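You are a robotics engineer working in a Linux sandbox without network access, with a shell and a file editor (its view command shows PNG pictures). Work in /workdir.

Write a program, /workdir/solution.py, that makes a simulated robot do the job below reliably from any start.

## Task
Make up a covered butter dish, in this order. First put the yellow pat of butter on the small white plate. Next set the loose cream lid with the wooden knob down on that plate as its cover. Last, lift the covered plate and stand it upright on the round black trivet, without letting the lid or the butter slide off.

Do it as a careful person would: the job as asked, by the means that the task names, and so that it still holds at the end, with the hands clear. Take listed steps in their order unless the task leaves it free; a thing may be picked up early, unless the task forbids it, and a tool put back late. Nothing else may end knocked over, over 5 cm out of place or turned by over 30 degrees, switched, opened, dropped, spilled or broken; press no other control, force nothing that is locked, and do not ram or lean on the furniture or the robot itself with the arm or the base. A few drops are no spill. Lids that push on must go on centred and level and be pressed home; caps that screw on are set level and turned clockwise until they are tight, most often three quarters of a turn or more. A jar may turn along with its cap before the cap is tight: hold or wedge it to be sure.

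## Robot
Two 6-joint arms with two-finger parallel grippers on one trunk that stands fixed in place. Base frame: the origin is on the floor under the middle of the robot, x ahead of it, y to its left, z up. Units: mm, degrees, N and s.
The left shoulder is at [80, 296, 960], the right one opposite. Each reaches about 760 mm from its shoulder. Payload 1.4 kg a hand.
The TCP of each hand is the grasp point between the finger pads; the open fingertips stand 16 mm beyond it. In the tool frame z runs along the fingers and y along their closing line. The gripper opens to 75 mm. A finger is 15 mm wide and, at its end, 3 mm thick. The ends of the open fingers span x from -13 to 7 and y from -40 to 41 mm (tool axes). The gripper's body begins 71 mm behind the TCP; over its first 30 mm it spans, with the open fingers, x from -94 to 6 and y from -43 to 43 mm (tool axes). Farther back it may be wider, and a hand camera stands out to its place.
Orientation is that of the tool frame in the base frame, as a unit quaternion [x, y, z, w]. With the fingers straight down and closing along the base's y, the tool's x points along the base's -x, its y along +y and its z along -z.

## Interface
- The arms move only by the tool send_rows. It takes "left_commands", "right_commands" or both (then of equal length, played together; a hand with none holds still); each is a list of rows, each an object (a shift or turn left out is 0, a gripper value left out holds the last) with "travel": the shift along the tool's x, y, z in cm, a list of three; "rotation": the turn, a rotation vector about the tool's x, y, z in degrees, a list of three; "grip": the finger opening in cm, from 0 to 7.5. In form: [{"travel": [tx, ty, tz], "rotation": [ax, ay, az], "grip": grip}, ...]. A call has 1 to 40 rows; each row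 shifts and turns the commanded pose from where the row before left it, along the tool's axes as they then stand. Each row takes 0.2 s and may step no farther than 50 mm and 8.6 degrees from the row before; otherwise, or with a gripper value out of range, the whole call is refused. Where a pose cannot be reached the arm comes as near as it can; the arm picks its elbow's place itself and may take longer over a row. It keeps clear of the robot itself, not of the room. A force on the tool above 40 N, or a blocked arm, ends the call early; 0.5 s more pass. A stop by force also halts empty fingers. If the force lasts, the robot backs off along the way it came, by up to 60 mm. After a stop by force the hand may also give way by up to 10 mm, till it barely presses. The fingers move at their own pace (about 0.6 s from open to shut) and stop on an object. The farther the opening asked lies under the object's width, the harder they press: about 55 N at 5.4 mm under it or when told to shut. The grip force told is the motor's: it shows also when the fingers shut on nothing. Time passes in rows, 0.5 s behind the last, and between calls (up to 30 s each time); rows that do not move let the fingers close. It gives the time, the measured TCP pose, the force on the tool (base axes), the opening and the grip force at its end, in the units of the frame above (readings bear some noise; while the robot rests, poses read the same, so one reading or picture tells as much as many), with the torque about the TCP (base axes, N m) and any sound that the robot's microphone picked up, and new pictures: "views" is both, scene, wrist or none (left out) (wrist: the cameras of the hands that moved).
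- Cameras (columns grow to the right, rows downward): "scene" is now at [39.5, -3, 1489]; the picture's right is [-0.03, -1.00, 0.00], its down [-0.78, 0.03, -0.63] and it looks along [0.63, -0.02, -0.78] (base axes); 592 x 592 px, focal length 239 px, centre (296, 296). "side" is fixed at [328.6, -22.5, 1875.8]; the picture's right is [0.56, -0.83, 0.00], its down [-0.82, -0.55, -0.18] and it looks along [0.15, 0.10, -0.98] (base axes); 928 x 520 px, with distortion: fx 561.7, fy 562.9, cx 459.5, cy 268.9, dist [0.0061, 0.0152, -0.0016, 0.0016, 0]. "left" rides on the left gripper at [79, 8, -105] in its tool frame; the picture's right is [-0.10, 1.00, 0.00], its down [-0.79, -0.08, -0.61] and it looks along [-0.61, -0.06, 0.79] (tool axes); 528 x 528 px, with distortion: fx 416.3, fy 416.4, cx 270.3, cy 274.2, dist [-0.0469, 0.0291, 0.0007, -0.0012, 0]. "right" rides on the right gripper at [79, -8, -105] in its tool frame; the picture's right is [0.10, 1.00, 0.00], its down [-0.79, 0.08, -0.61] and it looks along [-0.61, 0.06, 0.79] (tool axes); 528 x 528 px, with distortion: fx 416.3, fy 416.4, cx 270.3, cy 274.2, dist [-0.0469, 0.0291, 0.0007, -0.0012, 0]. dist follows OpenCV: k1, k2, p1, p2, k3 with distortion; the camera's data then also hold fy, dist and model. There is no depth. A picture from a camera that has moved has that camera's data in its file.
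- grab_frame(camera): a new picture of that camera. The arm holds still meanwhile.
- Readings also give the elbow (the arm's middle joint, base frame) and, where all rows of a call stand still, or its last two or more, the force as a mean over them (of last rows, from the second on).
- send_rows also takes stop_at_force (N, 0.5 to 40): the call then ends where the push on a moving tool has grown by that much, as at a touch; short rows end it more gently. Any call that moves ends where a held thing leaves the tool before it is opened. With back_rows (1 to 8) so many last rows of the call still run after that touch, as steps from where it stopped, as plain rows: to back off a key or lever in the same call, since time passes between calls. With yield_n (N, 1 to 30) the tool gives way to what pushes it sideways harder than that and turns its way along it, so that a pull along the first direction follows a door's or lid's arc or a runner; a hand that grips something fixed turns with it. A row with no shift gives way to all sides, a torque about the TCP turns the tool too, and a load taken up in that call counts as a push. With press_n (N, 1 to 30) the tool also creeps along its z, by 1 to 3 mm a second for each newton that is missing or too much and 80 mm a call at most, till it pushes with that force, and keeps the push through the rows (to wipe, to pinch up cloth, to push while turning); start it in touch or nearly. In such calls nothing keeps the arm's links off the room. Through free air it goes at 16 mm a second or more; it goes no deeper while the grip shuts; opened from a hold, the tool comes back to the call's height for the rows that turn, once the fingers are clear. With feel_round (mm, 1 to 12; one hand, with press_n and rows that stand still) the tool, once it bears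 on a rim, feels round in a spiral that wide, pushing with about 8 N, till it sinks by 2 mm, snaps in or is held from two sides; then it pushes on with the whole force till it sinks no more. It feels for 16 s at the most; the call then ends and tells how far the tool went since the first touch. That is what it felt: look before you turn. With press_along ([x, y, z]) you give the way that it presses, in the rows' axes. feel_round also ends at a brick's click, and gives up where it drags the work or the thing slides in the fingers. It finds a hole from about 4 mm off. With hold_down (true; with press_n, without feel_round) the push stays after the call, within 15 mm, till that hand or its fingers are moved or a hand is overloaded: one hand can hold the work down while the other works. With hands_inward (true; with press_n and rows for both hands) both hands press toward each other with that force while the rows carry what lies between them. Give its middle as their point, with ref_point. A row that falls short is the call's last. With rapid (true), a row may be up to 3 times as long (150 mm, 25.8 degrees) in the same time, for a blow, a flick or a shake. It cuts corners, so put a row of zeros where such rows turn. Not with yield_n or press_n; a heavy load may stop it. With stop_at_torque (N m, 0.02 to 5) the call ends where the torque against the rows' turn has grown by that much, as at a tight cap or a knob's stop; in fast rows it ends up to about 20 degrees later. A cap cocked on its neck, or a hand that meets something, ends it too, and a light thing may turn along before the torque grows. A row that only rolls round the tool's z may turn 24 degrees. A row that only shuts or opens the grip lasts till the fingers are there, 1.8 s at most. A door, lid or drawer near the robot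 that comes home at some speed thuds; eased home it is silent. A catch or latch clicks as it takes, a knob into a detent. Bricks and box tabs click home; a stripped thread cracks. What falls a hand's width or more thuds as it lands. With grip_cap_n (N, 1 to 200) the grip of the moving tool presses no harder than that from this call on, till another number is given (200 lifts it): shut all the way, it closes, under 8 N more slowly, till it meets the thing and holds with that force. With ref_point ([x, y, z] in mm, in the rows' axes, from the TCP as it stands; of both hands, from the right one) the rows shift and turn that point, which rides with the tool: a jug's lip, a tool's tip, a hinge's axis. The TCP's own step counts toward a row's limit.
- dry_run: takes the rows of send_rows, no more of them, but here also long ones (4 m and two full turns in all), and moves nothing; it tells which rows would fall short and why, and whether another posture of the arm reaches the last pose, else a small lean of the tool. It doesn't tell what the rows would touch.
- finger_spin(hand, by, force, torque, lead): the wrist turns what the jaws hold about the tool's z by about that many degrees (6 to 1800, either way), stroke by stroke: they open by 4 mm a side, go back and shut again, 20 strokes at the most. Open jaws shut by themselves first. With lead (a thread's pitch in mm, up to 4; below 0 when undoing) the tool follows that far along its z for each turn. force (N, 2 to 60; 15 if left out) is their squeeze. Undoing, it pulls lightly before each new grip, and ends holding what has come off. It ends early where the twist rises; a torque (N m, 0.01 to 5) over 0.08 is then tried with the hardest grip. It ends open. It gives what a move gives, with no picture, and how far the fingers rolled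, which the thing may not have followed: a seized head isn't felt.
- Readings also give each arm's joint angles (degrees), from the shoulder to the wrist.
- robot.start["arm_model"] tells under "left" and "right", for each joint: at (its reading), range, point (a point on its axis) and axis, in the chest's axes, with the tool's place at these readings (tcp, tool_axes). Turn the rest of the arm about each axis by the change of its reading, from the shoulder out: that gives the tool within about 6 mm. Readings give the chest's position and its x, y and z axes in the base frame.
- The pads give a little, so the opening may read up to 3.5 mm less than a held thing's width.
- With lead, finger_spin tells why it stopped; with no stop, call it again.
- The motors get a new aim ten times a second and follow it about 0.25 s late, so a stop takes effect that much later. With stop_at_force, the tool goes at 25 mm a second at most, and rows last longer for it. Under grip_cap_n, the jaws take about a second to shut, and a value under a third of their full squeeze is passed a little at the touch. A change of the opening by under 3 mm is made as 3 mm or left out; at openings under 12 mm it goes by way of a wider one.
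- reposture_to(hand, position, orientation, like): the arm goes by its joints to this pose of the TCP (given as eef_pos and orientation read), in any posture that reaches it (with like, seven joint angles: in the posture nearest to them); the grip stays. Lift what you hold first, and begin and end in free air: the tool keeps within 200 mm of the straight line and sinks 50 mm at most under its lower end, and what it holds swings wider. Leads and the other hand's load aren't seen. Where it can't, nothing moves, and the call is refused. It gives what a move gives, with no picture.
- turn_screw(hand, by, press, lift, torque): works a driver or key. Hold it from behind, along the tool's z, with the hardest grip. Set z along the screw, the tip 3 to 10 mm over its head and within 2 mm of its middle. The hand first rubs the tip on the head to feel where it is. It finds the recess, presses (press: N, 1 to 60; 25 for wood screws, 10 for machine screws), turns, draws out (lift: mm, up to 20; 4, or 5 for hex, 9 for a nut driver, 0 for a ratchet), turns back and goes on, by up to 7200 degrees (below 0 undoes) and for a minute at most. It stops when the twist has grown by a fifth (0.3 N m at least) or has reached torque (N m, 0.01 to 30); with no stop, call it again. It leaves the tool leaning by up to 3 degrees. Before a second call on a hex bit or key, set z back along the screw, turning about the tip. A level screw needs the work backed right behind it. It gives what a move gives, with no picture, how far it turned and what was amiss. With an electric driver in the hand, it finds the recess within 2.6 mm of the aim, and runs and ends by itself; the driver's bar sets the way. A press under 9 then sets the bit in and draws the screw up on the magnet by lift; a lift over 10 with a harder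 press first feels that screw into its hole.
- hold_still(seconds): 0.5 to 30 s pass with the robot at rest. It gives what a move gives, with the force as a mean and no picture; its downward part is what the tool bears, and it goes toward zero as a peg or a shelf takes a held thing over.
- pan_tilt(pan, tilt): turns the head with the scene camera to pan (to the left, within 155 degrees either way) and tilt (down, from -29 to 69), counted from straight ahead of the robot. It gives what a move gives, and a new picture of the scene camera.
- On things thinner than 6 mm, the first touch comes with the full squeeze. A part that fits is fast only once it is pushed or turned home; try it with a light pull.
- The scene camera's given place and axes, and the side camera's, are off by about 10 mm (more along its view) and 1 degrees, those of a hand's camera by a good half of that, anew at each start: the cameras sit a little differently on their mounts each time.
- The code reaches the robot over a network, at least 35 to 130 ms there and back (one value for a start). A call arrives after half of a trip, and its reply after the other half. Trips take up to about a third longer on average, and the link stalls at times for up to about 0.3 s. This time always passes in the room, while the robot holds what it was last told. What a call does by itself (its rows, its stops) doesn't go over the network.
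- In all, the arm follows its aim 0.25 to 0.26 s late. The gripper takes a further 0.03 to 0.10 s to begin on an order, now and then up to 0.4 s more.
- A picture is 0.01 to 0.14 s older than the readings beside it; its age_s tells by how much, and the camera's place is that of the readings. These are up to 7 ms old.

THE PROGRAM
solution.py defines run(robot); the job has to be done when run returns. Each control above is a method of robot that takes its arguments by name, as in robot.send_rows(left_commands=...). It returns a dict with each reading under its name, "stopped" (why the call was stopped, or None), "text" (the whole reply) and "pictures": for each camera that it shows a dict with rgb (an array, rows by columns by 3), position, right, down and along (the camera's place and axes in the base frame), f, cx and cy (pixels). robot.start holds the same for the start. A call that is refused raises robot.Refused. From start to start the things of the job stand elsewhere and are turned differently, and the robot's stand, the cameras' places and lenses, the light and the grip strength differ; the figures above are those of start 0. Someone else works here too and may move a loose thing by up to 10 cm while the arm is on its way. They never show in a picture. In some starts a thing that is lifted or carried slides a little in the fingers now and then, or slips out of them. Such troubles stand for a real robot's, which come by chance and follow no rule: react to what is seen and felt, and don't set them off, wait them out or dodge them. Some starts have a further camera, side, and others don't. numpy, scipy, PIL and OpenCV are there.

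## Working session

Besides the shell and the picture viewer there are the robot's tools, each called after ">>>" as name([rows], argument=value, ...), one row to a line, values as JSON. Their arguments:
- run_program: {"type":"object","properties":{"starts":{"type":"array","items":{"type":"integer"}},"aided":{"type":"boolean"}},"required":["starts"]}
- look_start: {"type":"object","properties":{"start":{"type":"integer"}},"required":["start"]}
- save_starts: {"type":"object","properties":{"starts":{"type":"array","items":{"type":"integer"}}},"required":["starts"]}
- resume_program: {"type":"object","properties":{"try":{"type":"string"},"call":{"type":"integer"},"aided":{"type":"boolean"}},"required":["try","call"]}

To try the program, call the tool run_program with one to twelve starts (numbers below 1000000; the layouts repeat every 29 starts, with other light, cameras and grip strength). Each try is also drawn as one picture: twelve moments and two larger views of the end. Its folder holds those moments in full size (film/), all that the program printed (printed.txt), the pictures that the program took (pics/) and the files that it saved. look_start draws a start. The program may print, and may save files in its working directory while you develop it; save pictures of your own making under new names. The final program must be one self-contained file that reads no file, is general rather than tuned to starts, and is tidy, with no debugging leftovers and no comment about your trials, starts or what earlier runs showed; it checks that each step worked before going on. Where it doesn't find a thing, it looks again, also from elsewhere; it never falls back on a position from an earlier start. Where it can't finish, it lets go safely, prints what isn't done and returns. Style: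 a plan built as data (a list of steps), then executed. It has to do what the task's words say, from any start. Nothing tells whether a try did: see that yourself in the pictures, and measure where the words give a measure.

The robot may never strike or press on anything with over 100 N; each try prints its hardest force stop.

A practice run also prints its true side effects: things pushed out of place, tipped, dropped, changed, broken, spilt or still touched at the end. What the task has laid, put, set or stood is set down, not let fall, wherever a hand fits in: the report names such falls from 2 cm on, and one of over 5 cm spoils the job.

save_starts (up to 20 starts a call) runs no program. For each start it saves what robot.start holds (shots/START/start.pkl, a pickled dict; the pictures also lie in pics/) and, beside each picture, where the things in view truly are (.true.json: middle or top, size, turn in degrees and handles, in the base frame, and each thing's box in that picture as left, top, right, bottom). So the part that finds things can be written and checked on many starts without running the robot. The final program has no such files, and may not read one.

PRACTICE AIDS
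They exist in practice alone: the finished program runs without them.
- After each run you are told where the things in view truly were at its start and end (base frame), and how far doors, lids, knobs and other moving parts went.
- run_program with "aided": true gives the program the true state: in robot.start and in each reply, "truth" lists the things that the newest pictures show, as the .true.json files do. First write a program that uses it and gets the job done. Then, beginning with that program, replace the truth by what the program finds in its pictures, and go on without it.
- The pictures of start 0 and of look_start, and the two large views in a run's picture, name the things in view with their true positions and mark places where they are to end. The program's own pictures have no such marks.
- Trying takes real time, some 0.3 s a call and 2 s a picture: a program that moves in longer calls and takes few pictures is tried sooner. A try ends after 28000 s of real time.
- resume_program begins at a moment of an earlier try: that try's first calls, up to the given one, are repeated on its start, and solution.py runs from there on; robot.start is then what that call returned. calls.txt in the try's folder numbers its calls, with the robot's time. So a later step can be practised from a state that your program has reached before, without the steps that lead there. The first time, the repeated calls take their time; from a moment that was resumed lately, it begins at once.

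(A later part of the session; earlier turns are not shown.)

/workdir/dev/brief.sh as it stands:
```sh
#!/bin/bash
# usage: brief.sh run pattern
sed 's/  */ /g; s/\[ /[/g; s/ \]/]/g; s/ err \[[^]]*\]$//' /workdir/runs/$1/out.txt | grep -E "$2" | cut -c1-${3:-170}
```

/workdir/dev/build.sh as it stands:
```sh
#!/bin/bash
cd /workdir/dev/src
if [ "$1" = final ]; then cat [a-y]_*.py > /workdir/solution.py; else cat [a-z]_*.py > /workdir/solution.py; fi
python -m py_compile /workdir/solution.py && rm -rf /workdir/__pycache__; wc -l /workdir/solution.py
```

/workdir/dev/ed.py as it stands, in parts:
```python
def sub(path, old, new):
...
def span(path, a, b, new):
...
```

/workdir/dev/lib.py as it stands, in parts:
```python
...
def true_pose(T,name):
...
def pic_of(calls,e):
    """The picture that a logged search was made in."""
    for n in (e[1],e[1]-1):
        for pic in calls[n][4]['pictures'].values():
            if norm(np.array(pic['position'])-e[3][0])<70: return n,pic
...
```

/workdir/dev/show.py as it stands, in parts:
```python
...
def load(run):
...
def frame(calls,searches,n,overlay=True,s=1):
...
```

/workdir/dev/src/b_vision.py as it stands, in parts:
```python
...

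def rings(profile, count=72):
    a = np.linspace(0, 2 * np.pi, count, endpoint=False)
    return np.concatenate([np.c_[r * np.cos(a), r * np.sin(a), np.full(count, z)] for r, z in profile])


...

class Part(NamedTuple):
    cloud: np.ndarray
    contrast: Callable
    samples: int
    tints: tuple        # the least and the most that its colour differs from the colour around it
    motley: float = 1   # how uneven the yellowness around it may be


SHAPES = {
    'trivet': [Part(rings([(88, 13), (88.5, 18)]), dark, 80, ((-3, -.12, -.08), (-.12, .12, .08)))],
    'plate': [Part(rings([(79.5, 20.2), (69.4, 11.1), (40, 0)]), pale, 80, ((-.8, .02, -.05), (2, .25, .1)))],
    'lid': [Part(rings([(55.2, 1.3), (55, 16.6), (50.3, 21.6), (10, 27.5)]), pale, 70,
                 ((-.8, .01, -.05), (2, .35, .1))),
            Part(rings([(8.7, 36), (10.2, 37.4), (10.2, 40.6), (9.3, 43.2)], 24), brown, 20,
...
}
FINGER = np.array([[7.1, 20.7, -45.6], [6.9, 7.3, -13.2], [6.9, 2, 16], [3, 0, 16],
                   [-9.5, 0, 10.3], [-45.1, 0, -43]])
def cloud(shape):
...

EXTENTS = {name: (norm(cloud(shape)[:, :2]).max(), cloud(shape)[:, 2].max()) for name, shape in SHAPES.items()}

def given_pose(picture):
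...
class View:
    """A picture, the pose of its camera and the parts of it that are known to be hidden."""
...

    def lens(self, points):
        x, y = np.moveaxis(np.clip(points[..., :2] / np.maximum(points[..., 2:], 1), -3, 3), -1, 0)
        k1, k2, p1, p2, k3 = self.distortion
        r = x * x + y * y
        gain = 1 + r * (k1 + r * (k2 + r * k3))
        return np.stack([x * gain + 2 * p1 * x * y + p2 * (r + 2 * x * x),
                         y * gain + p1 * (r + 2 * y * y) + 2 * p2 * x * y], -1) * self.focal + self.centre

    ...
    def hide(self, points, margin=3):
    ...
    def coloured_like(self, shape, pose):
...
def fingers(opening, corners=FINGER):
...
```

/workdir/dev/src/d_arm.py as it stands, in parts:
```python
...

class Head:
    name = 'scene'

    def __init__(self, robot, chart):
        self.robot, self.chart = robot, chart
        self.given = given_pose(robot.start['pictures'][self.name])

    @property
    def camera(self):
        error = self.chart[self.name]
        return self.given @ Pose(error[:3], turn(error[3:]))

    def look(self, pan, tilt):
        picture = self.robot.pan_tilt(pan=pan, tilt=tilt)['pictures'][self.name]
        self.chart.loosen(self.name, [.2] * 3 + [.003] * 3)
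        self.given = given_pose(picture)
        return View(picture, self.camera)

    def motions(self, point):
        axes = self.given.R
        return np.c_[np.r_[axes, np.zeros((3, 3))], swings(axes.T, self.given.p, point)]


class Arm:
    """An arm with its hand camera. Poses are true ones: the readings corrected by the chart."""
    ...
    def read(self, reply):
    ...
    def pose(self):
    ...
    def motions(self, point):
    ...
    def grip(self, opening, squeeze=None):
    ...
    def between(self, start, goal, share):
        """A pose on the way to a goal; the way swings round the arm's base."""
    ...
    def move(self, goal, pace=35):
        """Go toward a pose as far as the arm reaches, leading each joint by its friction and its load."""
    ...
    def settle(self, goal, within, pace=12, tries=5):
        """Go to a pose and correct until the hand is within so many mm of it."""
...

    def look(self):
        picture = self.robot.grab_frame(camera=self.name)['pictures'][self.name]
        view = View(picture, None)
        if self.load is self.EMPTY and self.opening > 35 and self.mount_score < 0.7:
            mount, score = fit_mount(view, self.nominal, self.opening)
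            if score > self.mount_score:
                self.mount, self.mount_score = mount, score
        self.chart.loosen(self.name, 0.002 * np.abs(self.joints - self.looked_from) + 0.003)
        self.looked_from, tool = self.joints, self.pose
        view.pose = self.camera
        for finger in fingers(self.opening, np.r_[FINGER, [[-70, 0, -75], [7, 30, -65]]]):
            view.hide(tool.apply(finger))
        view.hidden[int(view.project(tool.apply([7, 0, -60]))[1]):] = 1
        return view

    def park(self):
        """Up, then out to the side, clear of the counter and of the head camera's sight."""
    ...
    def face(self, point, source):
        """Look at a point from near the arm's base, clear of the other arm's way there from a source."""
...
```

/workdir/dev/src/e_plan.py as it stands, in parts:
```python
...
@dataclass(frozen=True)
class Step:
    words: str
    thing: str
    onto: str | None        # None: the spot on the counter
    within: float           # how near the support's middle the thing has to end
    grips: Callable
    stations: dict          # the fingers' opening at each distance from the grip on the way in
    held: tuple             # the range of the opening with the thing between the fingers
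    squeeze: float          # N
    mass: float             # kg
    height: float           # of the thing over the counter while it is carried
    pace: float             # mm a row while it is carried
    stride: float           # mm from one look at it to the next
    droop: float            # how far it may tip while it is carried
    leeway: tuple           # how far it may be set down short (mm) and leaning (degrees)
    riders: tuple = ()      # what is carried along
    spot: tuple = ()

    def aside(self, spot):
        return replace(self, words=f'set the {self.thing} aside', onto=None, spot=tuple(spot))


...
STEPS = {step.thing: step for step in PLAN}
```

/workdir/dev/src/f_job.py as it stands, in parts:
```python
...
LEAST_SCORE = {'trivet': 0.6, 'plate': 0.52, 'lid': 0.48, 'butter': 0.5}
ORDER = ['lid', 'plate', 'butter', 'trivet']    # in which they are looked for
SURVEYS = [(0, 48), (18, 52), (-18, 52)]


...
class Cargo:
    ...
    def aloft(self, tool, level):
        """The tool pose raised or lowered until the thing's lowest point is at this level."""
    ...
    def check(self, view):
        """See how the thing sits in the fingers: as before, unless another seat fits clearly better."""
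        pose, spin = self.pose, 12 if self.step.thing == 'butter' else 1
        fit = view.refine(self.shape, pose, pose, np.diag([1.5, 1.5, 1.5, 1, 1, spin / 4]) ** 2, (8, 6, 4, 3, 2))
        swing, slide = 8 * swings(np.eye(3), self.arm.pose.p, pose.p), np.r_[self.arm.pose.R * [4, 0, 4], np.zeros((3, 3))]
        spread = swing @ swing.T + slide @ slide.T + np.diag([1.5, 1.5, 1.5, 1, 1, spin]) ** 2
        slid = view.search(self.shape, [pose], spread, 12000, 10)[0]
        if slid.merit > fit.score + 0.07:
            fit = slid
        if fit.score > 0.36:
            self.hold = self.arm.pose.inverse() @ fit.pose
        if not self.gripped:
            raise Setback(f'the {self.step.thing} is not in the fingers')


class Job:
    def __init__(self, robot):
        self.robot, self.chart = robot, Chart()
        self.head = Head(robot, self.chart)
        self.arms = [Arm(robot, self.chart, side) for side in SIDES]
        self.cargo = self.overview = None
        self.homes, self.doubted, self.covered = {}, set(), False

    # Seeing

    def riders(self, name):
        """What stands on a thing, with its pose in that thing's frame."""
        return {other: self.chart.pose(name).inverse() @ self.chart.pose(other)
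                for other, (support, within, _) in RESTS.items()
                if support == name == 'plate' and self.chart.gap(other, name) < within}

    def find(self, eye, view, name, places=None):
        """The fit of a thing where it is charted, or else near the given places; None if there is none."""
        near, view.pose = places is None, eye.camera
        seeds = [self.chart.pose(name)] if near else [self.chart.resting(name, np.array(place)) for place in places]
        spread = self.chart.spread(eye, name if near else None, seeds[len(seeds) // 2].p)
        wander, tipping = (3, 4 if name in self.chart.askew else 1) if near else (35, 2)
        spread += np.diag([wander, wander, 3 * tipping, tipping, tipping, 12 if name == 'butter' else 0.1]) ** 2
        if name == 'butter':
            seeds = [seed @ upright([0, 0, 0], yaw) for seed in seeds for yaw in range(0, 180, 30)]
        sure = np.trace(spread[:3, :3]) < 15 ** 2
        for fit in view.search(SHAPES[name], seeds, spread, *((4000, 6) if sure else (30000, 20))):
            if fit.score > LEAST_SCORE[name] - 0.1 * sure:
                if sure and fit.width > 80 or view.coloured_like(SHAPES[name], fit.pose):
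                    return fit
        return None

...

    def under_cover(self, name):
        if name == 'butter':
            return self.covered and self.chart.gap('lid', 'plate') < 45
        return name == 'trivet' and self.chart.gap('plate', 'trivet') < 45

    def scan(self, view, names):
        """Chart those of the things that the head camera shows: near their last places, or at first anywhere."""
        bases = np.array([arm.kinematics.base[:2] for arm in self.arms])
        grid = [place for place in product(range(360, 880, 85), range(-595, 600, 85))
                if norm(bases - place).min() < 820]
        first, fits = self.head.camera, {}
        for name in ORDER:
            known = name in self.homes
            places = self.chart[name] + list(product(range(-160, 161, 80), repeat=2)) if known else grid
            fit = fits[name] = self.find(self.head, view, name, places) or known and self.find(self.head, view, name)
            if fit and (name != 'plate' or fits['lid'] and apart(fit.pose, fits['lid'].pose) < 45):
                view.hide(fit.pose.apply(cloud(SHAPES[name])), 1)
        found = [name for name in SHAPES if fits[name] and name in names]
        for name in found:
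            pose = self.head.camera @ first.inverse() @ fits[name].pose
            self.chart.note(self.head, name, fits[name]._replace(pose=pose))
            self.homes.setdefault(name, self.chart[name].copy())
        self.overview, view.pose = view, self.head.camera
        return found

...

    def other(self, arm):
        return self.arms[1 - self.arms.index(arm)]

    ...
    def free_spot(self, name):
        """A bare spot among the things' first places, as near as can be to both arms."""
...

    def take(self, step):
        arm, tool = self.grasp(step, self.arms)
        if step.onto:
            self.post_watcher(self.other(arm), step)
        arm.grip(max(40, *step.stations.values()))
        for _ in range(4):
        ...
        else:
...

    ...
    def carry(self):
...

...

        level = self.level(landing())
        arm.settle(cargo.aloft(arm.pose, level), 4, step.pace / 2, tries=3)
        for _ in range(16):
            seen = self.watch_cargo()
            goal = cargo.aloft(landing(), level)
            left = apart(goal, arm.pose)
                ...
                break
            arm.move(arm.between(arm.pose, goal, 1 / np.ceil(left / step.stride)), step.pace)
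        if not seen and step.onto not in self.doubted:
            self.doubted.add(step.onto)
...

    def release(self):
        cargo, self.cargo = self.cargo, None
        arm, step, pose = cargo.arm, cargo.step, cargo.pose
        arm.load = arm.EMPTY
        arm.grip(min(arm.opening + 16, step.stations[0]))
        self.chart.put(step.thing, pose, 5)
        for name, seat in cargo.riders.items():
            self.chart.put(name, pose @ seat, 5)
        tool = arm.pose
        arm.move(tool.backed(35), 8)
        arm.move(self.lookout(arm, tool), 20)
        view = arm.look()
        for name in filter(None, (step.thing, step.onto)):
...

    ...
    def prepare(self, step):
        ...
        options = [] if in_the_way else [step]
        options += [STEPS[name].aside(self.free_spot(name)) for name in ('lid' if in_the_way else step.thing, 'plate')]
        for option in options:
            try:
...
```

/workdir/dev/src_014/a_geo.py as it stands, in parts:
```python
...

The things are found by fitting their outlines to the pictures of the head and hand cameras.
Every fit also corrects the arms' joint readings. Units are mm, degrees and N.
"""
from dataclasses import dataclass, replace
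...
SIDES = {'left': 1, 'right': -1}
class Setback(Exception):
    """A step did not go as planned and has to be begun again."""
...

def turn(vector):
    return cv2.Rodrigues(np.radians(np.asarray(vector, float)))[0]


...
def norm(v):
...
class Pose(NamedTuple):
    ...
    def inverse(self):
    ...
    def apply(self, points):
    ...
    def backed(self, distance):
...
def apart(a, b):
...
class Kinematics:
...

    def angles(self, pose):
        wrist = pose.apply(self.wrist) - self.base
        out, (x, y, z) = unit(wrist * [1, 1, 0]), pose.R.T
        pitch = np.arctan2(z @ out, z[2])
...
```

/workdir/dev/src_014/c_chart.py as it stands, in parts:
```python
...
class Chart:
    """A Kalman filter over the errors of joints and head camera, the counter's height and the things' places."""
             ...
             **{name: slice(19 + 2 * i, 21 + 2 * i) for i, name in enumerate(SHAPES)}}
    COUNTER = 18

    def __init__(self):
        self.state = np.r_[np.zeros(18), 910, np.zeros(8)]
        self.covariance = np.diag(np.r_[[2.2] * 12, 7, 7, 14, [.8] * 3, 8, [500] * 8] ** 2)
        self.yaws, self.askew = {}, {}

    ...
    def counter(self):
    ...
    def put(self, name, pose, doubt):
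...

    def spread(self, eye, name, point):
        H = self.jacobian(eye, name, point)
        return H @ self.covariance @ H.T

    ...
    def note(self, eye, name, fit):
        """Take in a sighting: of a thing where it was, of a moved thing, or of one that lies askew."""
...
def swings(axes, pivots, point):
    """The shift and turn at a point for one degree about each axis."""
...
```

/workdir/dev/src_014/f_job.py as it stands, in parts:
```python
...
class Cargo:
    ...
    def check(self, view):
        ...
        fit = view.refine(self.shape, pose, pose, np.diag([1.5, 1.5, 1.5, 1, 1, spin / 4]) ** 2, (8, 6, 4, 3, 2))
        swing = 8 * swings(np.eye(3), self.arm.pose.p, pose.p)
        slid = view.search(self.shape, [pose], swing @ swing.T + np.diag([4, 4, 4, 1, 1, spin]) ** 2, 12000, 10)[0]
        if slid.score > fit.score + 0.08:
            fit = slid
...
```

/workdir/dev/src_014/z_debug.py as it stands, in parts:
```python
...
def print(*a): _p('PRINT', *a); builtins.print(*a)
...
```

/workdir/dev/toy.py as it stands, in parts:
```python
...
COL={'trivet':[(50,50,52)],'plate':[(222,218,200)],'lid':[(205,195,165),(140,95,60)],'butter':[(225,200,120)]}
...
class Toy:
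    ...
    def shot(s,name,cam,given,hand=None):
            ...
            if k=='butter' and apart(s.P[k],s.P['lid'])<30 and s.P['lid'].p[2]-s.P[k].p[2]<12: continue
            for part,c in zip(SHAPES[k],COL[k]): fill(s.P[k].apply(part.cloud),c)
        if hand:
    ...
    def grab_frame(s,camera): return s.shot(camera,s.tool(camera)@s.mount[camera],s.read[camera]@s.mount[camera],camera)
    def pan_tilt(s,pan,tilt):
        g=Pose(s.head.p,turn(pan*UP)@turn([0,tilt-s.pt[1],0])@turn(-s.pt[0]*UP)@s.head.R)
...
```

```bash
cd /workdir/dev; cat > off.py <<'E'
import pickle, numpy as np, glob, sys, re
for f in sorted(sum([glob.glob(f'/workdir/runs/{a}_*/log.pkl') for a in sys.argv[1:]],[])):
    d=pickle.load(open(f,'rb')); out=open(f.replace('log.pkl','out.txt')).read()
    marks=[int(m) for m in re.findall(r'(\d+) == survey',out)][1:]
    T={}; o=[]; hand='?'
    for e in d['log']:
        if e[0]!='call': continue
        for t in e[4].get('truth') or []: T[t['name']]=t
        if e[2]=='send_rows' and e[3].get('grip_cap_n'): hand='l' if 'left_commands' in e[3] else 'r'
        if e[1] in marks:
            c=lambda n:np.array(T[n].get('centre') or T[n]['top'])[:2]
            p=c('side plate'); a=np.arctan2(p[1]-(296 if hand=='l' else -296),p[0]-60); Z=np.array([[np.cos(a),np.sin(a)],[-np.sin(a),np.cos(a)]])
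            s=hand+':'
            for n in ('butter pat','lid'):
                v=Z@(c(n)-p)
                if np.linalg.norm(v)<60: s+=f' {n[0]}{v[0]:+.0f},{v[1]:+.0f}'
            v=Z@(p-c('trivet'))
            if np.linalg.norm(v)<60: s+=f' p{v[0]:+.0f},{v[1]:+.0f}'
            o.append(s)
    print(f.split('/')[3].ljust(12),' | '.join(o))
E
python off.py 015 016; ./brief.sh 016_start33 '==|!!|PRINT|hold|grip|move' 170 | grep -B12 -A6 '!!'
```

```text
015_start15  r: b+5,-2 | l: b+8,+3 l+4,+1 | r: b+7,-5 l+4,-2 p-4,+4
015_start2   r: b+1,-0 | l: b+1,+1 | l: b+1,+1 l+2,+3 | l: b-0,+1 l+1,+1 p-3,-3
015_start5   l: b-1,-2 | l: b-0,-2 l+1,+0 | l: b-2,-1 l+2,+0 p-5,-4
015_start8   r: b-1,+4 | r: b+0,+4 l-0,-5 | r: b-0,+4 l+0,-3 p-5,+6
016_start30  r: b-1,+4 | l: b-4,+0 l-4,+0 | r: b+11,+3 l+8,+1 | r: b+10,+4 l+7,+2 p-7,+2
016_start32  r: b-0,+1 | l: b-1,+0 l-0,+1 | l: b-1,-0 l-0,+1 p-9,-2
016_start33  r: b+1,-4 | l: b+4,-1 l-0,+8 | l: b+8,-2 l+6,+6 p-10,+0
016_start34  l: | l: b+0,+2 | l: b+1,+2 l-3,-1 | l: b+1,+2 l-4,-1 p-8,-5
016_start35  r: b+1,-1 | l: b+2,+1 l-1,+1 | r: b+1,-2 l+3,-0 p-7,+1
016_start36  r: b-2,+1 | l: b-1,-1 l-1,+2 | r: b-2,+1 l+5,+2 p+0,+1
016_start39  r: b-2,-2 | r: b-2,-2 l-1,-3 | r: b-1,-1 l-1,-1 p-3,+2
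016_start43  l: b-0,-3 | l: b-0,-3 l+1,+0 | l: b-2,-3 l+6,-1 p-2,-3
016_start46  r: b-1,+2 | l: b-1,+0 l+4,+2 | r: b-1,+1 l+4,-4 p-5,+3
016_start48  r: b-2,+4 | r: b-1,+4 l-1,+1 | r: b-1,+4 l+0,+2 p-3,+2
58 move l [476 271 974] by [3 0 -2] err [-1.4 0.1 -3.7] 0.5 F [-1.5 0.3 0.1] w 46.0 m59
59 move l [476 271 974] by [1 0 4] err [-1.9 -1.4 -3.5] 0.7 F [-2.9 0.4 -3.6] w 46.0 m59
60 move l [476 271 974] by [2 1 4] err [-0.6 -0.4 -1.9] 0.3 F [-2.3 0.4 -0.9] w 46.0 m59
61 move l [476 271 974] by [1 0 2] err [1.5 -0.8 1.8] 0.2 F [-6.4 0.6 -4.4] w 46.0 m59
63 move l [483 271 961] by [5 1 -16] err [1.2 0.7 0.6] 0.5 F [-0.8 -0.5 1.8] w 46.0 m60
64 move l [486 270 955] by [2 -1 -7] err [1. 0.2 -0.7] 0.0 F [-3.4 -1. 0.8] w 46.0 m60
66 grip (0, 35) 20.4 35.3 t 98.7
66 == carry []
67 move l [488 271 994] by [0 0 41] err [0.8 0.3 -0.9] 0.2 F [-8.8 -0.7 -4.8] w 20.4 m51
69 hold [15.7 -0.2 41.7] up [-24.2 0.1 -51.9] at [492. 270.3 948.6] tilt 0.2 (0) -true [8. 0.3 -1.4] True
70 move l [498 186 993] by [30 -79 0] err [-0.3 2.6 -1.9] 0.4 F [-7. -0.1 -3.3] w 20.4 m42
72 hold [15.8 -0.3 41.7] up [-24.3 0.1 -51.9] at [500.6 188.2 946.5] tilt 0.6 (1) -true [6.6 -1.8 -1.5] True
73 !! [('stopped', 'stopped in row 10 (left hand): the held thing left the tool; the commanded pose is now the measured one')]
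73 move l [490 97 994] by [32 -86 3] err [1.5 0.2 0.8] 0.2 F [1. 0.4 1.1] w 0.0 m32
PRINT Setback: the left arm was stopped: stopped in row 10 (left hand): the held thing left the tool; the commanded pose is now the measured one
74 == release []
75 grip (16.0,) 16.1 0.0 t 111.6
76 move l [478 104 1026] by [-15 0 32] err [0.9 0.8 -2.8] 0.3 F [0.4 -0.1 -2.] w 16.1 m28
77 move l [474 105 1055] by [-5 -1 32] err [-1.5 0.1 3.5] 0.6 F [-10. 0.1 -5.7] w 16.1 m16
```

```bash
cd /workdir/dev; cat > sl.py <<'E'
import re,glob,sys,pickle,numpy as np
for f in sorted(sum([glob.glob(f'/workdir/runs/{a}_*/out.txt') for a in sys.argv[1:]],[])):
    t=open(f).read(); calls={e[1]:e for e in pickle.load(open(f.replace('out.txt','log.pkl'),'rb'))['log'] if e[0]=='call'}
    for m in re.finditer(r'(\d+)  grip \(0, 200\) ([\d.]+) ([\d.]+)(.*?)(\d+) == release',t,re.S):
        hs=[[float(x) for x in h.split()] for h in re.findall(r'hold \[([^]]*)\]',m.group(4))]
        n=int(m.group(5)); h='left' if 'left_commands' in calls[n+1][3] else 'right'
        print(f.split('/')[3].ljust(12),m.group(2),m.group(3),' '.join(f'{x[2]:.0f}' for x in hs).ljust(34),'w',calls[n][4].get(h+'_opening'),'drop',(np.array(calls[n+1][4][h+'_eef_pos'])-calls[n][4][h+'_eef_pos']).round())
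E
python sl.py 013 014 015 016
```

```text
013_start0   2.3 54.4 79 79 79 80 80                     w 2.3 drop [0. 0. 0.]
013_start11  1.9 51.6 80 80 80 80                        w 1.9 drop [0. 0. 0.]
013_start12  2.3 59.0 80 85 84 84 85                     w 1.5 drop [-0.  0.  0.]
013_start13  1.7 51.7 79 80 80 80 80                     w 1.7 drop [-0.  0. -0.]
013_start14  2.2 50.9 79 80 80 80                        w 2.2 drop [-0.  0. -0.]
013_start9   2.4 52.7 83 82 83 83                        w 2.4 drop [-0. -1.  0.]
014_start10  1.7 55.4 81 82 82 83 84                     w 1.5 drop [ 0.  1. -0.]
014_start15  2.4 58.1 80 80 81 81                        w 2.4 drop [ 2. -1.  6.]
014_start16  2.6 50.5 80 80 80 80 80                     w 2.6 drop [0. 0. 0.]
014_start18  2.2 58.1 81 81 81 81 81                     w 2.5 drop [-0.  0. -0.]
014_start19  2.3 53.0 78 78 78 78 78                     w 2.3 drop [-0. -1. -1.]
014_start2   1.7 58.1 78                                 w 0.6 drop [-2.  1. -8.]
014_start2   1.8 57.8 78 78 78 78 78                     w 1.8 drop [-1.  0. -2.]
014_start5   2.5 59.3 81 82 81 81 80                     w 2.2 drop [-0.  1.  1.]
014_start8   2.2 55.9 78 79 79 78 79                     w 2.2 drop [0. 0. 0.]
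014_start8   2.2 56.5 79 79 79                           w 2.2 drop [-0.  1.  0.]
015_start15  2.4 58.1 80 81 82 82 81 81 81               w 2.2 drop [3. 0. 6.]
015_start2   1.9 58.1 79 79 79 79 79 79 82 82 82         w 1.3 drop [-1. -0. -2.]
015_start5   2.5 58.6 80 80 80 80 80 80 80 80 80         w 2.5 drop [-0. -1.  0.]
015_start8   2.2 55.7 79 79 79 79 79 79 79               w 2.2 drop [ 0. -0.  1.]
016_start30  2.0 51.0                                    w 0.6 drop [-1. -1. -6.]
016_start30  1.8 51.3 80 80 82 83 83 88 88 88            w 1.0 drop [ 0. -0. -1.]
016_start32  2.1 56.1 77 78 78 78 78 78 78 78 78         w 2.1 drop [-1.  0. -2.]
016_start33  2.5 57.8 89 90 90 91 91 91 91 91            w 1.6 drop [-0.  0. -0.]
016_start34  2.2 58.8 80 81 82 82 82 82 83 83 83         w 2.2 drop [-0. -1. -0.]
016_start35  1.7 56.7 81 81 81 81 81 81 81 81            w 1.7 drop [-0.  0. -3.]
016_start36  1.5 56.7 79 79 80 79 79 79 78 78 78         w 1.7 drop [-1.  0. -3.]
016_start39  1.8 55.4 79 79 79 79 79 78 78 78 78 78      w 1.8 drop [0. 0. 0.]
016_start43  2.2 50.8 78 78 78 78 78 78 78               w 2.2 drop [0. 0. 0.]
016_start46  2.2 59.4 81 81 80 80 80 79 79 78            w 2.2 drop [-1.  0. -2.]
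016_start48  2.3 52.7 80 80 80 79 79 79 79 79            w 2.3 drop [ 0. -1. -0.]
```

```bash
cd /workdir/dev; cp -r src src_016; cat > r2.py <<'E'
from lib import *
class R:
    def __init__(s,st): s.start=st
runs=sorted(sum([glob.glob(f'/workdir/runs/{a}_*/log.pkl') for a in ('012','013','014','016')],[]))
for f in runs[int(sys.argv[1])::2]:
    d=pickle.load(open(f,'rb')); e=[e for e in d['log'] if e[0]=='call' and e[2]=='pan_tilt'][0]
    pic=e[4]['pictures']['scene']; T={t['name']:t for t in e[4]['truth']}
    j=Job(R(d['start'])); j.head.given=given_pose(pic)
    bases = np.array([arm.kinematics.base[:2] for arm in j.arms])
    grid = [place for place in product(range(360, 880, 85), range(-595, 600, 85)) if norm(bases - place).min() < 820]
    v=View(pic,j.head.camera); o=[]; fits={}
    for k in ORDER:
        fits[k]=j.find(j.head,v,k,grid)
        if fits[k] and k!='plate': v.hide(fits[k].pose.apply(cloud(SHAPES[k])),1)
    v.hide(fits['plate'].pose.apply(cloud(SHAPES['plate'])),1)
    for k in ORDER:
        t=true_pose(T,k); a=fits[k]; b=j.find(j.head,v,k,grid)
        o.append(f"{k[0]} {a.score:.2f}"+('' if t is None or apart(a.pose,t)<35 else ' WRONG')+(f' FALSE {b.score:.2f} {b.pose.p[:2].round()}' if b else ''))
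    print(f.split('/')[3].ljust(12),' | '.join(o),flush=True)
E
(python r2.py 0 > r0.txt 2>&1 & python r2.py 1 > r1.txt 2>&1; wait); cat r0.txt r1.txt
```

```text
012_start0   l 0.87 | p 0.91 | b 0.82 | t 0.93
012_start14  l 0.87 | p 0.88 | b 0.83 | t 0.93
012_start3   l 0.84 FALSE 0.48 [751. 617.] | p 0.89 | b 0.81 | t 0.88
012_start6   l 0.89 | p 0.91 | b 0.83 | t 0.91
013_start0   l 0.86 | p 0.91 | b 0.82 | t 0.93
013_start12  l 0.84 FALSE 0.49 [776. 558.] | p 0.90 | b 0.74 | t 0.88
013_start14  l 0.87 | p 0.89 | b 0.83 | t 0.93
014_start10  l 0.82 FALSE 0.51 [825. 387.] | p 0.91 | b 0.78 | t 0.88
014_start16  l 0.82 FALSE 0.48 [565. 473.] | p 0.90 | b 0.79 WRONG | t 0.89
014_start19  l 0.86 FALSE 0.49 [750. 419.] | p 0.90 | b 0.82 | t 0.92
014_start5   l 0.88 FALSE 0.57 [740. 670.] | p 0.91 | b 0.81 | t 0.91 FALSE 0.61 [ 805. -446.]
016_start30  l 0.84 | p 0.91 | b 0.80 | t 0.88
016_start33  l 0.87 FALSE 0.51 [711. 588.] | p 0.90 FALSE 0.55 [797. 670.] | b 0.85 | t 0.92
016_start35  l 0.86 | p 0.92 | b 0.84 | t 0.93
016_start39  l 0.86 FALSE 0.50 [838. 497.] | p 0.92 | b 0.76 | t 0.87
016_start46  l 0.88 | p 0.90 | b 0.84 WRONG | t 0.91
012_start1   l 0.85 | p 0.89 | b 0.81 | t 0.89
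012_start17  l 0.84 | p 0.90 | b 0.79 | t 0.91
012_start4   l 0.86 | p 0.91 | b 0.77 | t 0.90
012_start7   l 0.85 | p 0.89 | b 0.76 | t 0.88
013_start11  l 0.89 | p 0.91 FALSE 0.53 [785. 614.] | b 0.84 | t 0.92
013_start13  l 0.86 | p 0.91 | b 0.85 | t 0.93
013_start9   l 0.84 | p 0.89 | b 0.85 | t 0.87
014_start15  l 0.86 | p 0.90 | b 0.77 | t 0.84
014_start18  l 0.86 | p 0.89 | b 0.84 | t 0.90
014_start2   l 0.86 | p 0.91 | b 0.82 | t 0.88
014_start8   l 0.75 | p 0.89 FALSE 0.53 [735. 468.] | b 0.73 | t 0.90
016_start32  l 0.84 | p 0.91 | b 0.81 | t 0.88
016_start34  l 0.73 | p 0.90 FALSE 0.54 [ 814. -627.] | b 0.81 | t 0.90
016_start36  l 0.90 | p 0.89 | b 0.80 | t 0.92
016_start43  l 0.86 | p 0.93 | b 0.81 | t 0.91
016_start48  l 0.88 | p 0.89 | b 0.81 | t 0.90
```

```bash
cd /workdir/dev; for r in 014_start16 016_start46; do ./brief.sh $r 'note' 130 | head -5; done
```

```text
2 note trivet 0.89 [764.4 32.9 908.1] -true [-0.6 20.9 -1.9]
2 note plate 0.90 [453.6 86. 906.1] -true [7.6 17. -3.9]
2 note lid 0.83 [588.2 287.2 905.7] -true [7.2 17.2 -4.3]
2 note butter 0.79 [617.2 -44.3 905.6] -true [11.2 18.7 -4.4]
5 note lid 0.67 [582. 283.7 908.6] inn [-17.4 -8. -8.4] 2.0 -true [1. 13.7 -1.4]
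5 note trivet 0.91 [809.9 -190.2 911.3] -true [-13.1 -20.2 1.3]
5 note plate 0.90 [536.4 -92.3 911.3] -true [-3.6 -19.3 1.3]
5 note lid 0.88 [567.7 100.1 910.4] -true [-0.3 -19.9 0.4]
5 note butter 0.84 [609.6 -285. 910.2] -true [-4.4 -23. 0.2]
8 note lid 0.83 [564.1 110.3 911.3] inn [-9.3 24.7 -1.4] 3.2 -true [-3.9 -9.7 1.3]
```

```bash
cd /workdir/dev; cat > p2.py <<'E'
from ed import *
sub(J,"""        sure = np.trace(spread[:3, :3]) < 15 ** 2
""","""        sure = np.trace(spread[:3, :3]) < 15 ** 2
        least = LEAST_SCORE[name] - 0.1 * sure + 0.12 * (name not in self.homes)
""")
sub(J,"""            if fit.score > LEAST_SCORE[name] - 0.1 * sure:
                if sure and fit.width > 80 or view.coloured_like(SHAPES[name], fit.pose):
                    return fit
""","""            if fit.score > least and (sure and fit.width > 80 or view.coloured_like(SHAPES[name], fit.pose)):
                return fit
""")
span(J,"    def scan(self, view, names):","    def other(self, arm):",'''    def scan(self, eye, view, names):
        """Chart those of the things that a picture shows: near their last places, or at first anywhere."""
        bases = np.array([arm.kinematics.base[:2] for arm in self.arms])
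        grid = [place for place in product(range(360, 880, 85), range(-595, 600, 85))
                if norm(bases - place).min() < 820]
        first, fits = eye.camera, {}
        for name in ORDER:
            known = name in self.homes
            places = self.chart[name] + list(product(range(-160, 161, 80), repeat=2)) if known else grid
            fit = fits[name] = self.find(eye, view, name, places) or known and self.find(eye, view, name)
            if fit and (name != 'plate' or fits['lid'] and apart(fit.pose, fits['lid'].pose) < 45):
                view.hide(fit.pose.apply(cloud(SHAPES[name])), 1)
        found = [name for name in SHAPES if fits[name] and name in names]
        for name in found:
            self.chart.note(eye, name, fits[name]._replace(pose=eye.camera @ first.inverse() @ fits[name].pose))
            self.homes.setdefault(name, self.chart[name].copy())
        view.pose = eye.camera
        return found

    def peer(self, name):
        """Look for a thing with the hand cameras: where it was, or else all along the counter."""
        for place in [self.chart[name]] if name in self.homes else product([600], (100, -100, 380, -380)):
            point = np.array([*place, self.chart.counter])
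            arm = min(self.arms, key=lambda arm: norm(point - arm.kinematics.base))
            arm.grip(75)
            arm.face(point, point)
            found = self.scan(arm, arm.look(), [name])
            arm.park()
            if found:
                return True
        return False

    def survey(self):
        """With the arms out of the way, find every thing anew."""
        for arm in self.arms:
            arm.park()
        missing = ORDER
        for pan, tilt in SURVEYS:
            if not all(map(self.under_cover, missing)):
                self.overview = self.head.look(pan, tilt)
                found = self.scan(self.head, self.overview, missing)
                missing = [name for name in missing if name not in found]
        for name in missing:
            if not (self.under_cover(name) or self.peer(name)):
                raise Setback(f'cannot see the {name}')
        if 'butter' in missing and self.under_cover('butter'):
            self.chart.put('butter', self.chart.pose('plate'), 4)

''')
sub(J,"""        arm.settle(cargo.aloft(arm.pose, level), 4, step.pace / 2, tries=3)
        for _ in range(16):
""","""        for _ in range(16):
            arm.settle(cargo.aloft(arm.pose, level), 5, step.pace / 2, tries=3)
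""")
sub(J,"""            arm.move(arm.between(arm.pose, goal, 1 / np.ceil(left / step.stride)), step.pace)
""","""            arm.move(cargo.aloft(arm.between(arm.pose, goal, 1 / np.ceil(left / step.stride)), level), step.pace)
""")
span(J,"    def release(self):","        arm.move(tool.backed(35), 8)",'''    def release(self):
        """Open the fingers, draw them off and see where the thing stands."""
        cargo = self.cargo
        arm, step, pose, tool = cargo.arm, cargo.step, cargo.pose, cargo.arm.pose
        arm.load = arm.EMPTY
        arm.grip(min(arm.opening + 16, step.stations[0]))
        self.cargo = None
        self.chart.put(step.thing, pose, 5)
        for name, seat in cargo.riders.items():
            self.chart.put(name, pose @ seat, 5)
        arm.settle(tool, 3, 8, tries=3)
''')
sub(J,"""        swing, slide = 8 * swings(np.eye(3), self.arm.pose.p, pose.p), np.r_[self.arm.pose.R * [4, 0, 4], np.zeros((3, 3))]
""","""        swing = 8 * swings(np.eye(3), self.arm.pose.p, pose.p)
        slide = np.r_[self.arm.pose.R * [4, 0, 4], np.zeros((3, 3))]
""")
E
python p2.py; ./build.sh; awk 'length>120{print FILENAME": "FNR": "length}' src/[a-y]_*.py; sed -n '/def release/,/def recover/p' src/f_job.py; cat ed.py
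```

```text
1333 /workdir/solution.py
    def release(self):
        """Open the fingers, draw them off and see where the thing stands."""
        cargo = self.cargo
        arm, step, pose, tool = cargo.arm, cargo.step, cargo.pose, cargo.arm.pose
        arm.load = arm.EMPTY
        arm.grip(min(arm.opening + 16, step.stations[0]))
        self.cargo = None
        self.chart.put(step.thing, pose, 5)
        for name, seat in cargo.riders.items():
            self.chart.put(name, pose @ seat, 5)
        arm.settle(tool, 3, 8, tries=3)
        arm.move(tool.backed(35), 8)
        arm.move(self.lookout(arm, tool), 20)
        view = arm.look()
        for name in filter(None, (step.thing, step.onto)):
            self.sight(arm, view, name, moved=False)

    def recover(self):
def sub(path, old, new):
    path='/workdir/dev/src/'+path; s=open(path).read(); assert s.count(old)==1,(path,old,s.count(old)); open(path,'w').write(s.replace(old,new))
def span(path, a, b, new):
    path='/workdir/dev/src/'+path; s=open(path).read(); assert s.count(a)==1,(a,s.count(a)); i=s.index(a); j=s.index(b,i) if b else len(s); open(path,'w').write(s[:i]+new+s[j:])
G,V,C,A,P,J,D='a_geo.py b_vision.py c_chart.py d_arm.py e_plan.py f_job.py z_debug.py'.split()
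```

```bash
cd /workdir/dev; python - <<'E'
s=open('toy.py').read()
s=s.replace("            for part,c in zip(SHAPES[k],COL[k]): fill","            if k==s.ev.get('gone') or not hand and k==s.ev.get('blind'): continue\n            for part,c in zip(SHAPES[k],COL[k]): fill")
open('toy.py','w').write(s)
E
cat > toys2.txt <<'E'
0 blind=\'lid\'
8 blind=\'butter\'
5 blind=\'trivet\'
19 blind=\'plate\'
3 gone=\'butter\'
14 move_butter=(70,60,200)
17 move_lid=(30,-90,200)
18 move_plate=(-20,90,200)
16 move_trivet=(90,30,300)
15 move_trivet=(-70,60,300)
E
time cat toys2.txt toys.txt | xargs -P2 -L1 python toy.py 2>&1 | uniq -c | grep -v 'The covered' | cut -c1-220
```

```text
      1 8 {'blind': 'butter'} calls 146 ['butter fell -2', 'lid fell -5', 'plate fell -10'] gaps [1, 5, 6] held False
      1 0 {'blind': 'lid'} calls 162 ['butter fell -2', 'lid fell -4', 'plate fell -5'] gaps [1, 3, 4] held False
      1 5 {'blind': 'trivet'} calls 161 ['butter fell -1', 'lid fell -3', 'plate fell -15'] gaps [4, 2, 7] held False
      1 19 {'blind': 'plate'} calls 163 ['butter fell -1', 'lid fell -4', 'plate fell -9'] gaps [2, 7, 7] held False
      1 14 {'move_butter': (70, 60, 200)} calls 135 ['moved butter', 'butter fell -0', 'lid fell -3', 'plate fell -11'] gaps [13, 3, 7] held False
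      1 17 {'move_lid': (30, -90, 200)} calls 134 ['butter fell -4', 'moved lid', 'lid fell -8', 'plate fell -6'] gaps [2, 4, 6] held False
      1 18 {'move_plate': (-20, 90, 200)} calls 174 ['moved plate', 'butter fell -1', 'lid fell -5', 'lid fell -3', 'plate fell -10'] gaps [7, 6, 5] held False
      1 Setback: the place for the plate is out of reach
      1 Setback: no arm can reach far enough to stand the covered plate on the trivet
      1 Not done: stand the covered plate on the trivet
      1 16 {'move_trivet': (90, 30, 300)} calls 396 ['moved trivet', 'butter fell -4', 'lid fell -6', 'plate fell -0', 'plate fell -1', 'plate fell -8', 'plate fell -0', 'plate fell -1', 'plate fell -1', 'plate fell -1',
      1 15 {'move_trivet': (-70, 60, 300)} calls 126 ['moved trivet', 'butter fell -3', 'lid fell -6', 'plate fell -11'] gaps [2, 4, 5] held False
     14 Setback: cannot see the butter
      1 Not done: put the butter on the plate; cover the plate with the lid; stand the covered plate on the trivet
      1 3 {'gone': 'butter'} calls 267 [] gaps [222, 200, 372] held False
      1 1 {'move_butter': (60, -60, 200)} calls 138 ['moved butter', 'butter fell -2', 'lid fell -4', 'plate fell -10'] gaps [2, 3, 6] held False
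      1 3 {'move_lid': (-60, 60, 150)} calls 142 ['butter fell -5', 'moved lid', 'lid fell -1', 'plate fell -8'] gaps [2, 2, 6] held False
      1 2 {'move_plate': (50, 70, 200)} calls 173 ['moved plate', 'butter fell -5', 'lid fell -5', 'lid fell -3', 'plate fell -9'] gaps [7, 4, 4] held False
      1 4 {'move_trivet': (-40, 80, 250)} calls 139 ['butter fell -4', 'lid fell -4', 'moved trivet', 'plate fell -6'] gaps [2, 2, 3] held False
      1 Setback: the right arm was stopped: left the tool
      1 6 {'slip_butter': 60} calls 160 ['butter fell 34', 'butter fell 1', 'lid fell -4', 'plate fell -10'] gaps [1, 2, 5] held False
      1 Setback: the right arm was stopped: left the tool
      1 8 {'slip_plate': 120} calls 165 ['butter fell -2', 'lid fell -5', 'plate fell 35', 'plate fell -10'] gaps [1, 5, 7] held False
      1 Setback: the left arm was stopped: left the tool
      1 7 {'slip_lid': 90} calls 195 ['butter fell -2', 'lid fell 42', 'lid fell -4', 'lid fell -4', 'plate fell -9'] gaps [1, 3, 7] held False
      1 Setback: the right arm was stopped: left the tool
      1 9 {'slip_plate': 230} calls 128 ['butter fell -3', 'lid fell -7', 'plate fell 8'] gaps [3, 5, 2] held False
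      1 Setback: the right arm was stopped: left the tool
      1 10 {'slip_lid': 150} calls 209 ['butter fell -2', 'lid fell 32', 'lid fell -6', 'lid fell -4', 'plate fell -6'] gaps [2, 4, 9] held False
      1 11 {'slide_butter': 50, 'slide_lid': 50, 'slide_plate': 50} calls 127 ['slid', 'butter fell -2', 'slid', 'lid fell -6', 'slid', 'plate fell -12'] gaps [1, 4, 4] held False
      1 12 {'move_trivet': (30, -70, 90)} calls 183 ['butter fell -3', 'lid fell -2', 'moved trivet', 'plate fell 8', 'plate fell -13'] gaps [1, 2, 4] held False
      1 13 {'move_plate': (40, -50, 60)} calls 137 ['moved plate', 'butter fell -1', 'lid fell -3', 'plate fell -11'] gaps [1, 3, 7] held False
real	6m13.607s
user	12m10.213s
sys	0m7.927s
```

```bash
cd /workdir/dev; cat > p3.py <<'E'
from ed import *
sub(J,"""        options += [STEPS[name].aside(self.free_spot(name)) for name in ('lid' if in_the_way else step.thing, 'plate')]
""","""        for name in ('lid' if in_the_way else step.thing, 'plate'):
            spot = self.free_spot(name)
            if norm(spot - self.chart[name]) > 40:
                options.append(STEPS[name].aside(spot))
""")
sub(G,'''The things are found by fitting their outlines to the pictures of the head and hand cameras.
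Every fit also corrects the arms' joint readings. Units are mm, degrees and N.
''','''PLAN lists the steps and Job carries them out, looking over the counter after each one.
The things are found by fitting their outlines to the pictures of the head and hand cameras.
Every fit also corrects the arms' joint readings. Units are mm, degrees and N.
''')
sub(G,'''def turn(vector):
''','''def turn(vector):
    """The matrix of a rotation vector."""
''')
sub(G,'''    def angles(self, pose):
''','''    def angles(self, pose):
        """The joint angles for a tool pose, counted from an arm that points straight up."""
''')
sub(V,'''def rings(profile, count=72):
''','''def rings(profile, count=72):
    """Points on a turned shape, from pairs of radius and height."""
''')
sub(V,'''class Part(NamedTuple):
''','''class Part(NamedTuple):
    """A convex part of a thing, in a frame at the middle of the thing's base."""
''')
sub(V,'''FINGER = np.array(''','''# The corners of a shut finger's outline in the tool frame.
FINGER = np.array(''')
sub(V,'''EXTENTS = {''','''# Each thing's radius and height.
EXTENTS = {''')
sub(V,'''    def lens(self, points):
''','''    def lens(self, points):
        """The pixels of points that are given in the camera's frame."""
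''')
sub(C,'''    COUNTER = 18

    def __init__(self):
        self.state = np.r_[np.zeros(18), 910, np.zeros(8)]
''','''    COUNTER = 18
    STANDARD_HEIGHT = 910   # of a kitchen counter; the pictures correct it

    def __init__(self):
        self.state = np.r_[np.zeros(18), self.STANDARD_HEIGHT, np.zeros(8)]
''')
sub(C,'''    def spread(self, eye, name, point):
''','''    def spread(self, eye, name, point):
        """The covariance of the pose in which a camera is expected to see a thing."""
''')
sub(A,'''class Head:
''','''class Head:
    """The scene camera on its pan and tilt joints."""

''')
sub(A,'''    def look(self):
''','''    def look(self):
        """A picture of the hand camera, with the hand's own parts marked as hidden."""
''')
sub(A,'''    def motions(self, point):
        axes = self.given.R
''','''    def motions(self, point):
        """How a point that rides with the camera moves with each of its charted errors."""
        axes = self.given.R
''')
sub(A,'''    def motions(self, point):
        return swings(''','''    def motions(self, point):
        """How a point that rides with the hand moves with each joint."""
        return swings(''')
sub(P,'''class Step:
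''','''class Step:
    """One thing to be taken, carried and set down."""
''')
sub(J,'''class Job:
    def __init__(self, robot):
        self.robot, self.chart = robot, Chart()
        self.head = Head(robot, self.chart)
        self.arms = [Arm(robot, self.chart, side) for side in SIDES]
        self.cargo = self.overview = None
        self.homes, self.doubted, self.covered = {}, set(), False
''','''class Job:
    """Carries out a plan: one hand works while the other hand's camera watches."""

    def __init__(self, robot):
        self.robot, self.chart = robot, Chart()
        self.head = Head(robot, self.chart)
        self.arms = [Arm(robot, self.chart, side) for side in SIDES]
        self.cargo = None
        self.overview = None    # the head camera's latest view
        self.homes = {}         # where each thing was first seen
        self.doubted = set()    # supports that were looked for anew because the hand cameras lost them
        self.covered = False    # whether the lid may be hiding the butter
''')
sub(J,'''SURVEYS = [(0, 48), (18, 52), (-18, 52)]
''','''SURVEYS = [(0, 48), (18, 52), (-18, 52)]        # the head's pan and tilt
''')
sub(J,'''    def take(self, step):
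''','''    def take(self, step):
        """Grip the step's thing, and check by the opening that it is between the fingers."""
''')
sub(J,'''    def under_cover(self, name):
''','''    def under_cover(self, name):
        """Whether a thing may be out of sight because another one stands over it."""
''')
E
python p3.py; ./build.sh; awk 'length>120{print FILENAME": "FNR": "length}' src/[a-y]_*.py; cat src/[a-y]_*.py > /tmp/f.py; python -m pyflakes /tmp/f.py 2>&1 | head -5; python - <<'E'
import re,ast,collections
s=open('/tmp/f.py').read(); t=ast.parse(s)
names=[n.name for n in ast.walk(t) if isinstance(n,(ast.FunctionDef,ast.ClassDef))]+re.findall(r'^\s*([A-Z_]+) =',s,re.M)
print([n for n in names if len(re.findall(r'\b'+n+r'\b',s))<2])
E
timeout 400 python toy.py 16 'move_trivet=(90,30,300)' | uniq -c | cut -c1-200
```

```text
1359 /workdir/solution.py
python3.13: No module named pyflakes
['run', '__matmul__', '__getitem__', '__contains__']
      2 Setback: no arm can reach far enough to stand the covered plate on the trivet
      1 Setback: the place for the plate is out of reach
      5 Setback: no arm can reach far enough to stand the covered plate on the trivet
      1 Setback: the place for the plate is out of reach
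      1 Not done: stand the covered plate on the trivet
      1 16 {'move_trivet': (90, 30, 300)} calls 264 ['moved trivet', 'butter fell -4', 'lid fell -6', 'plate fell -8', 'plate fell -0', 'plate fell -4'] gaps [2, 4, 198] held False
```

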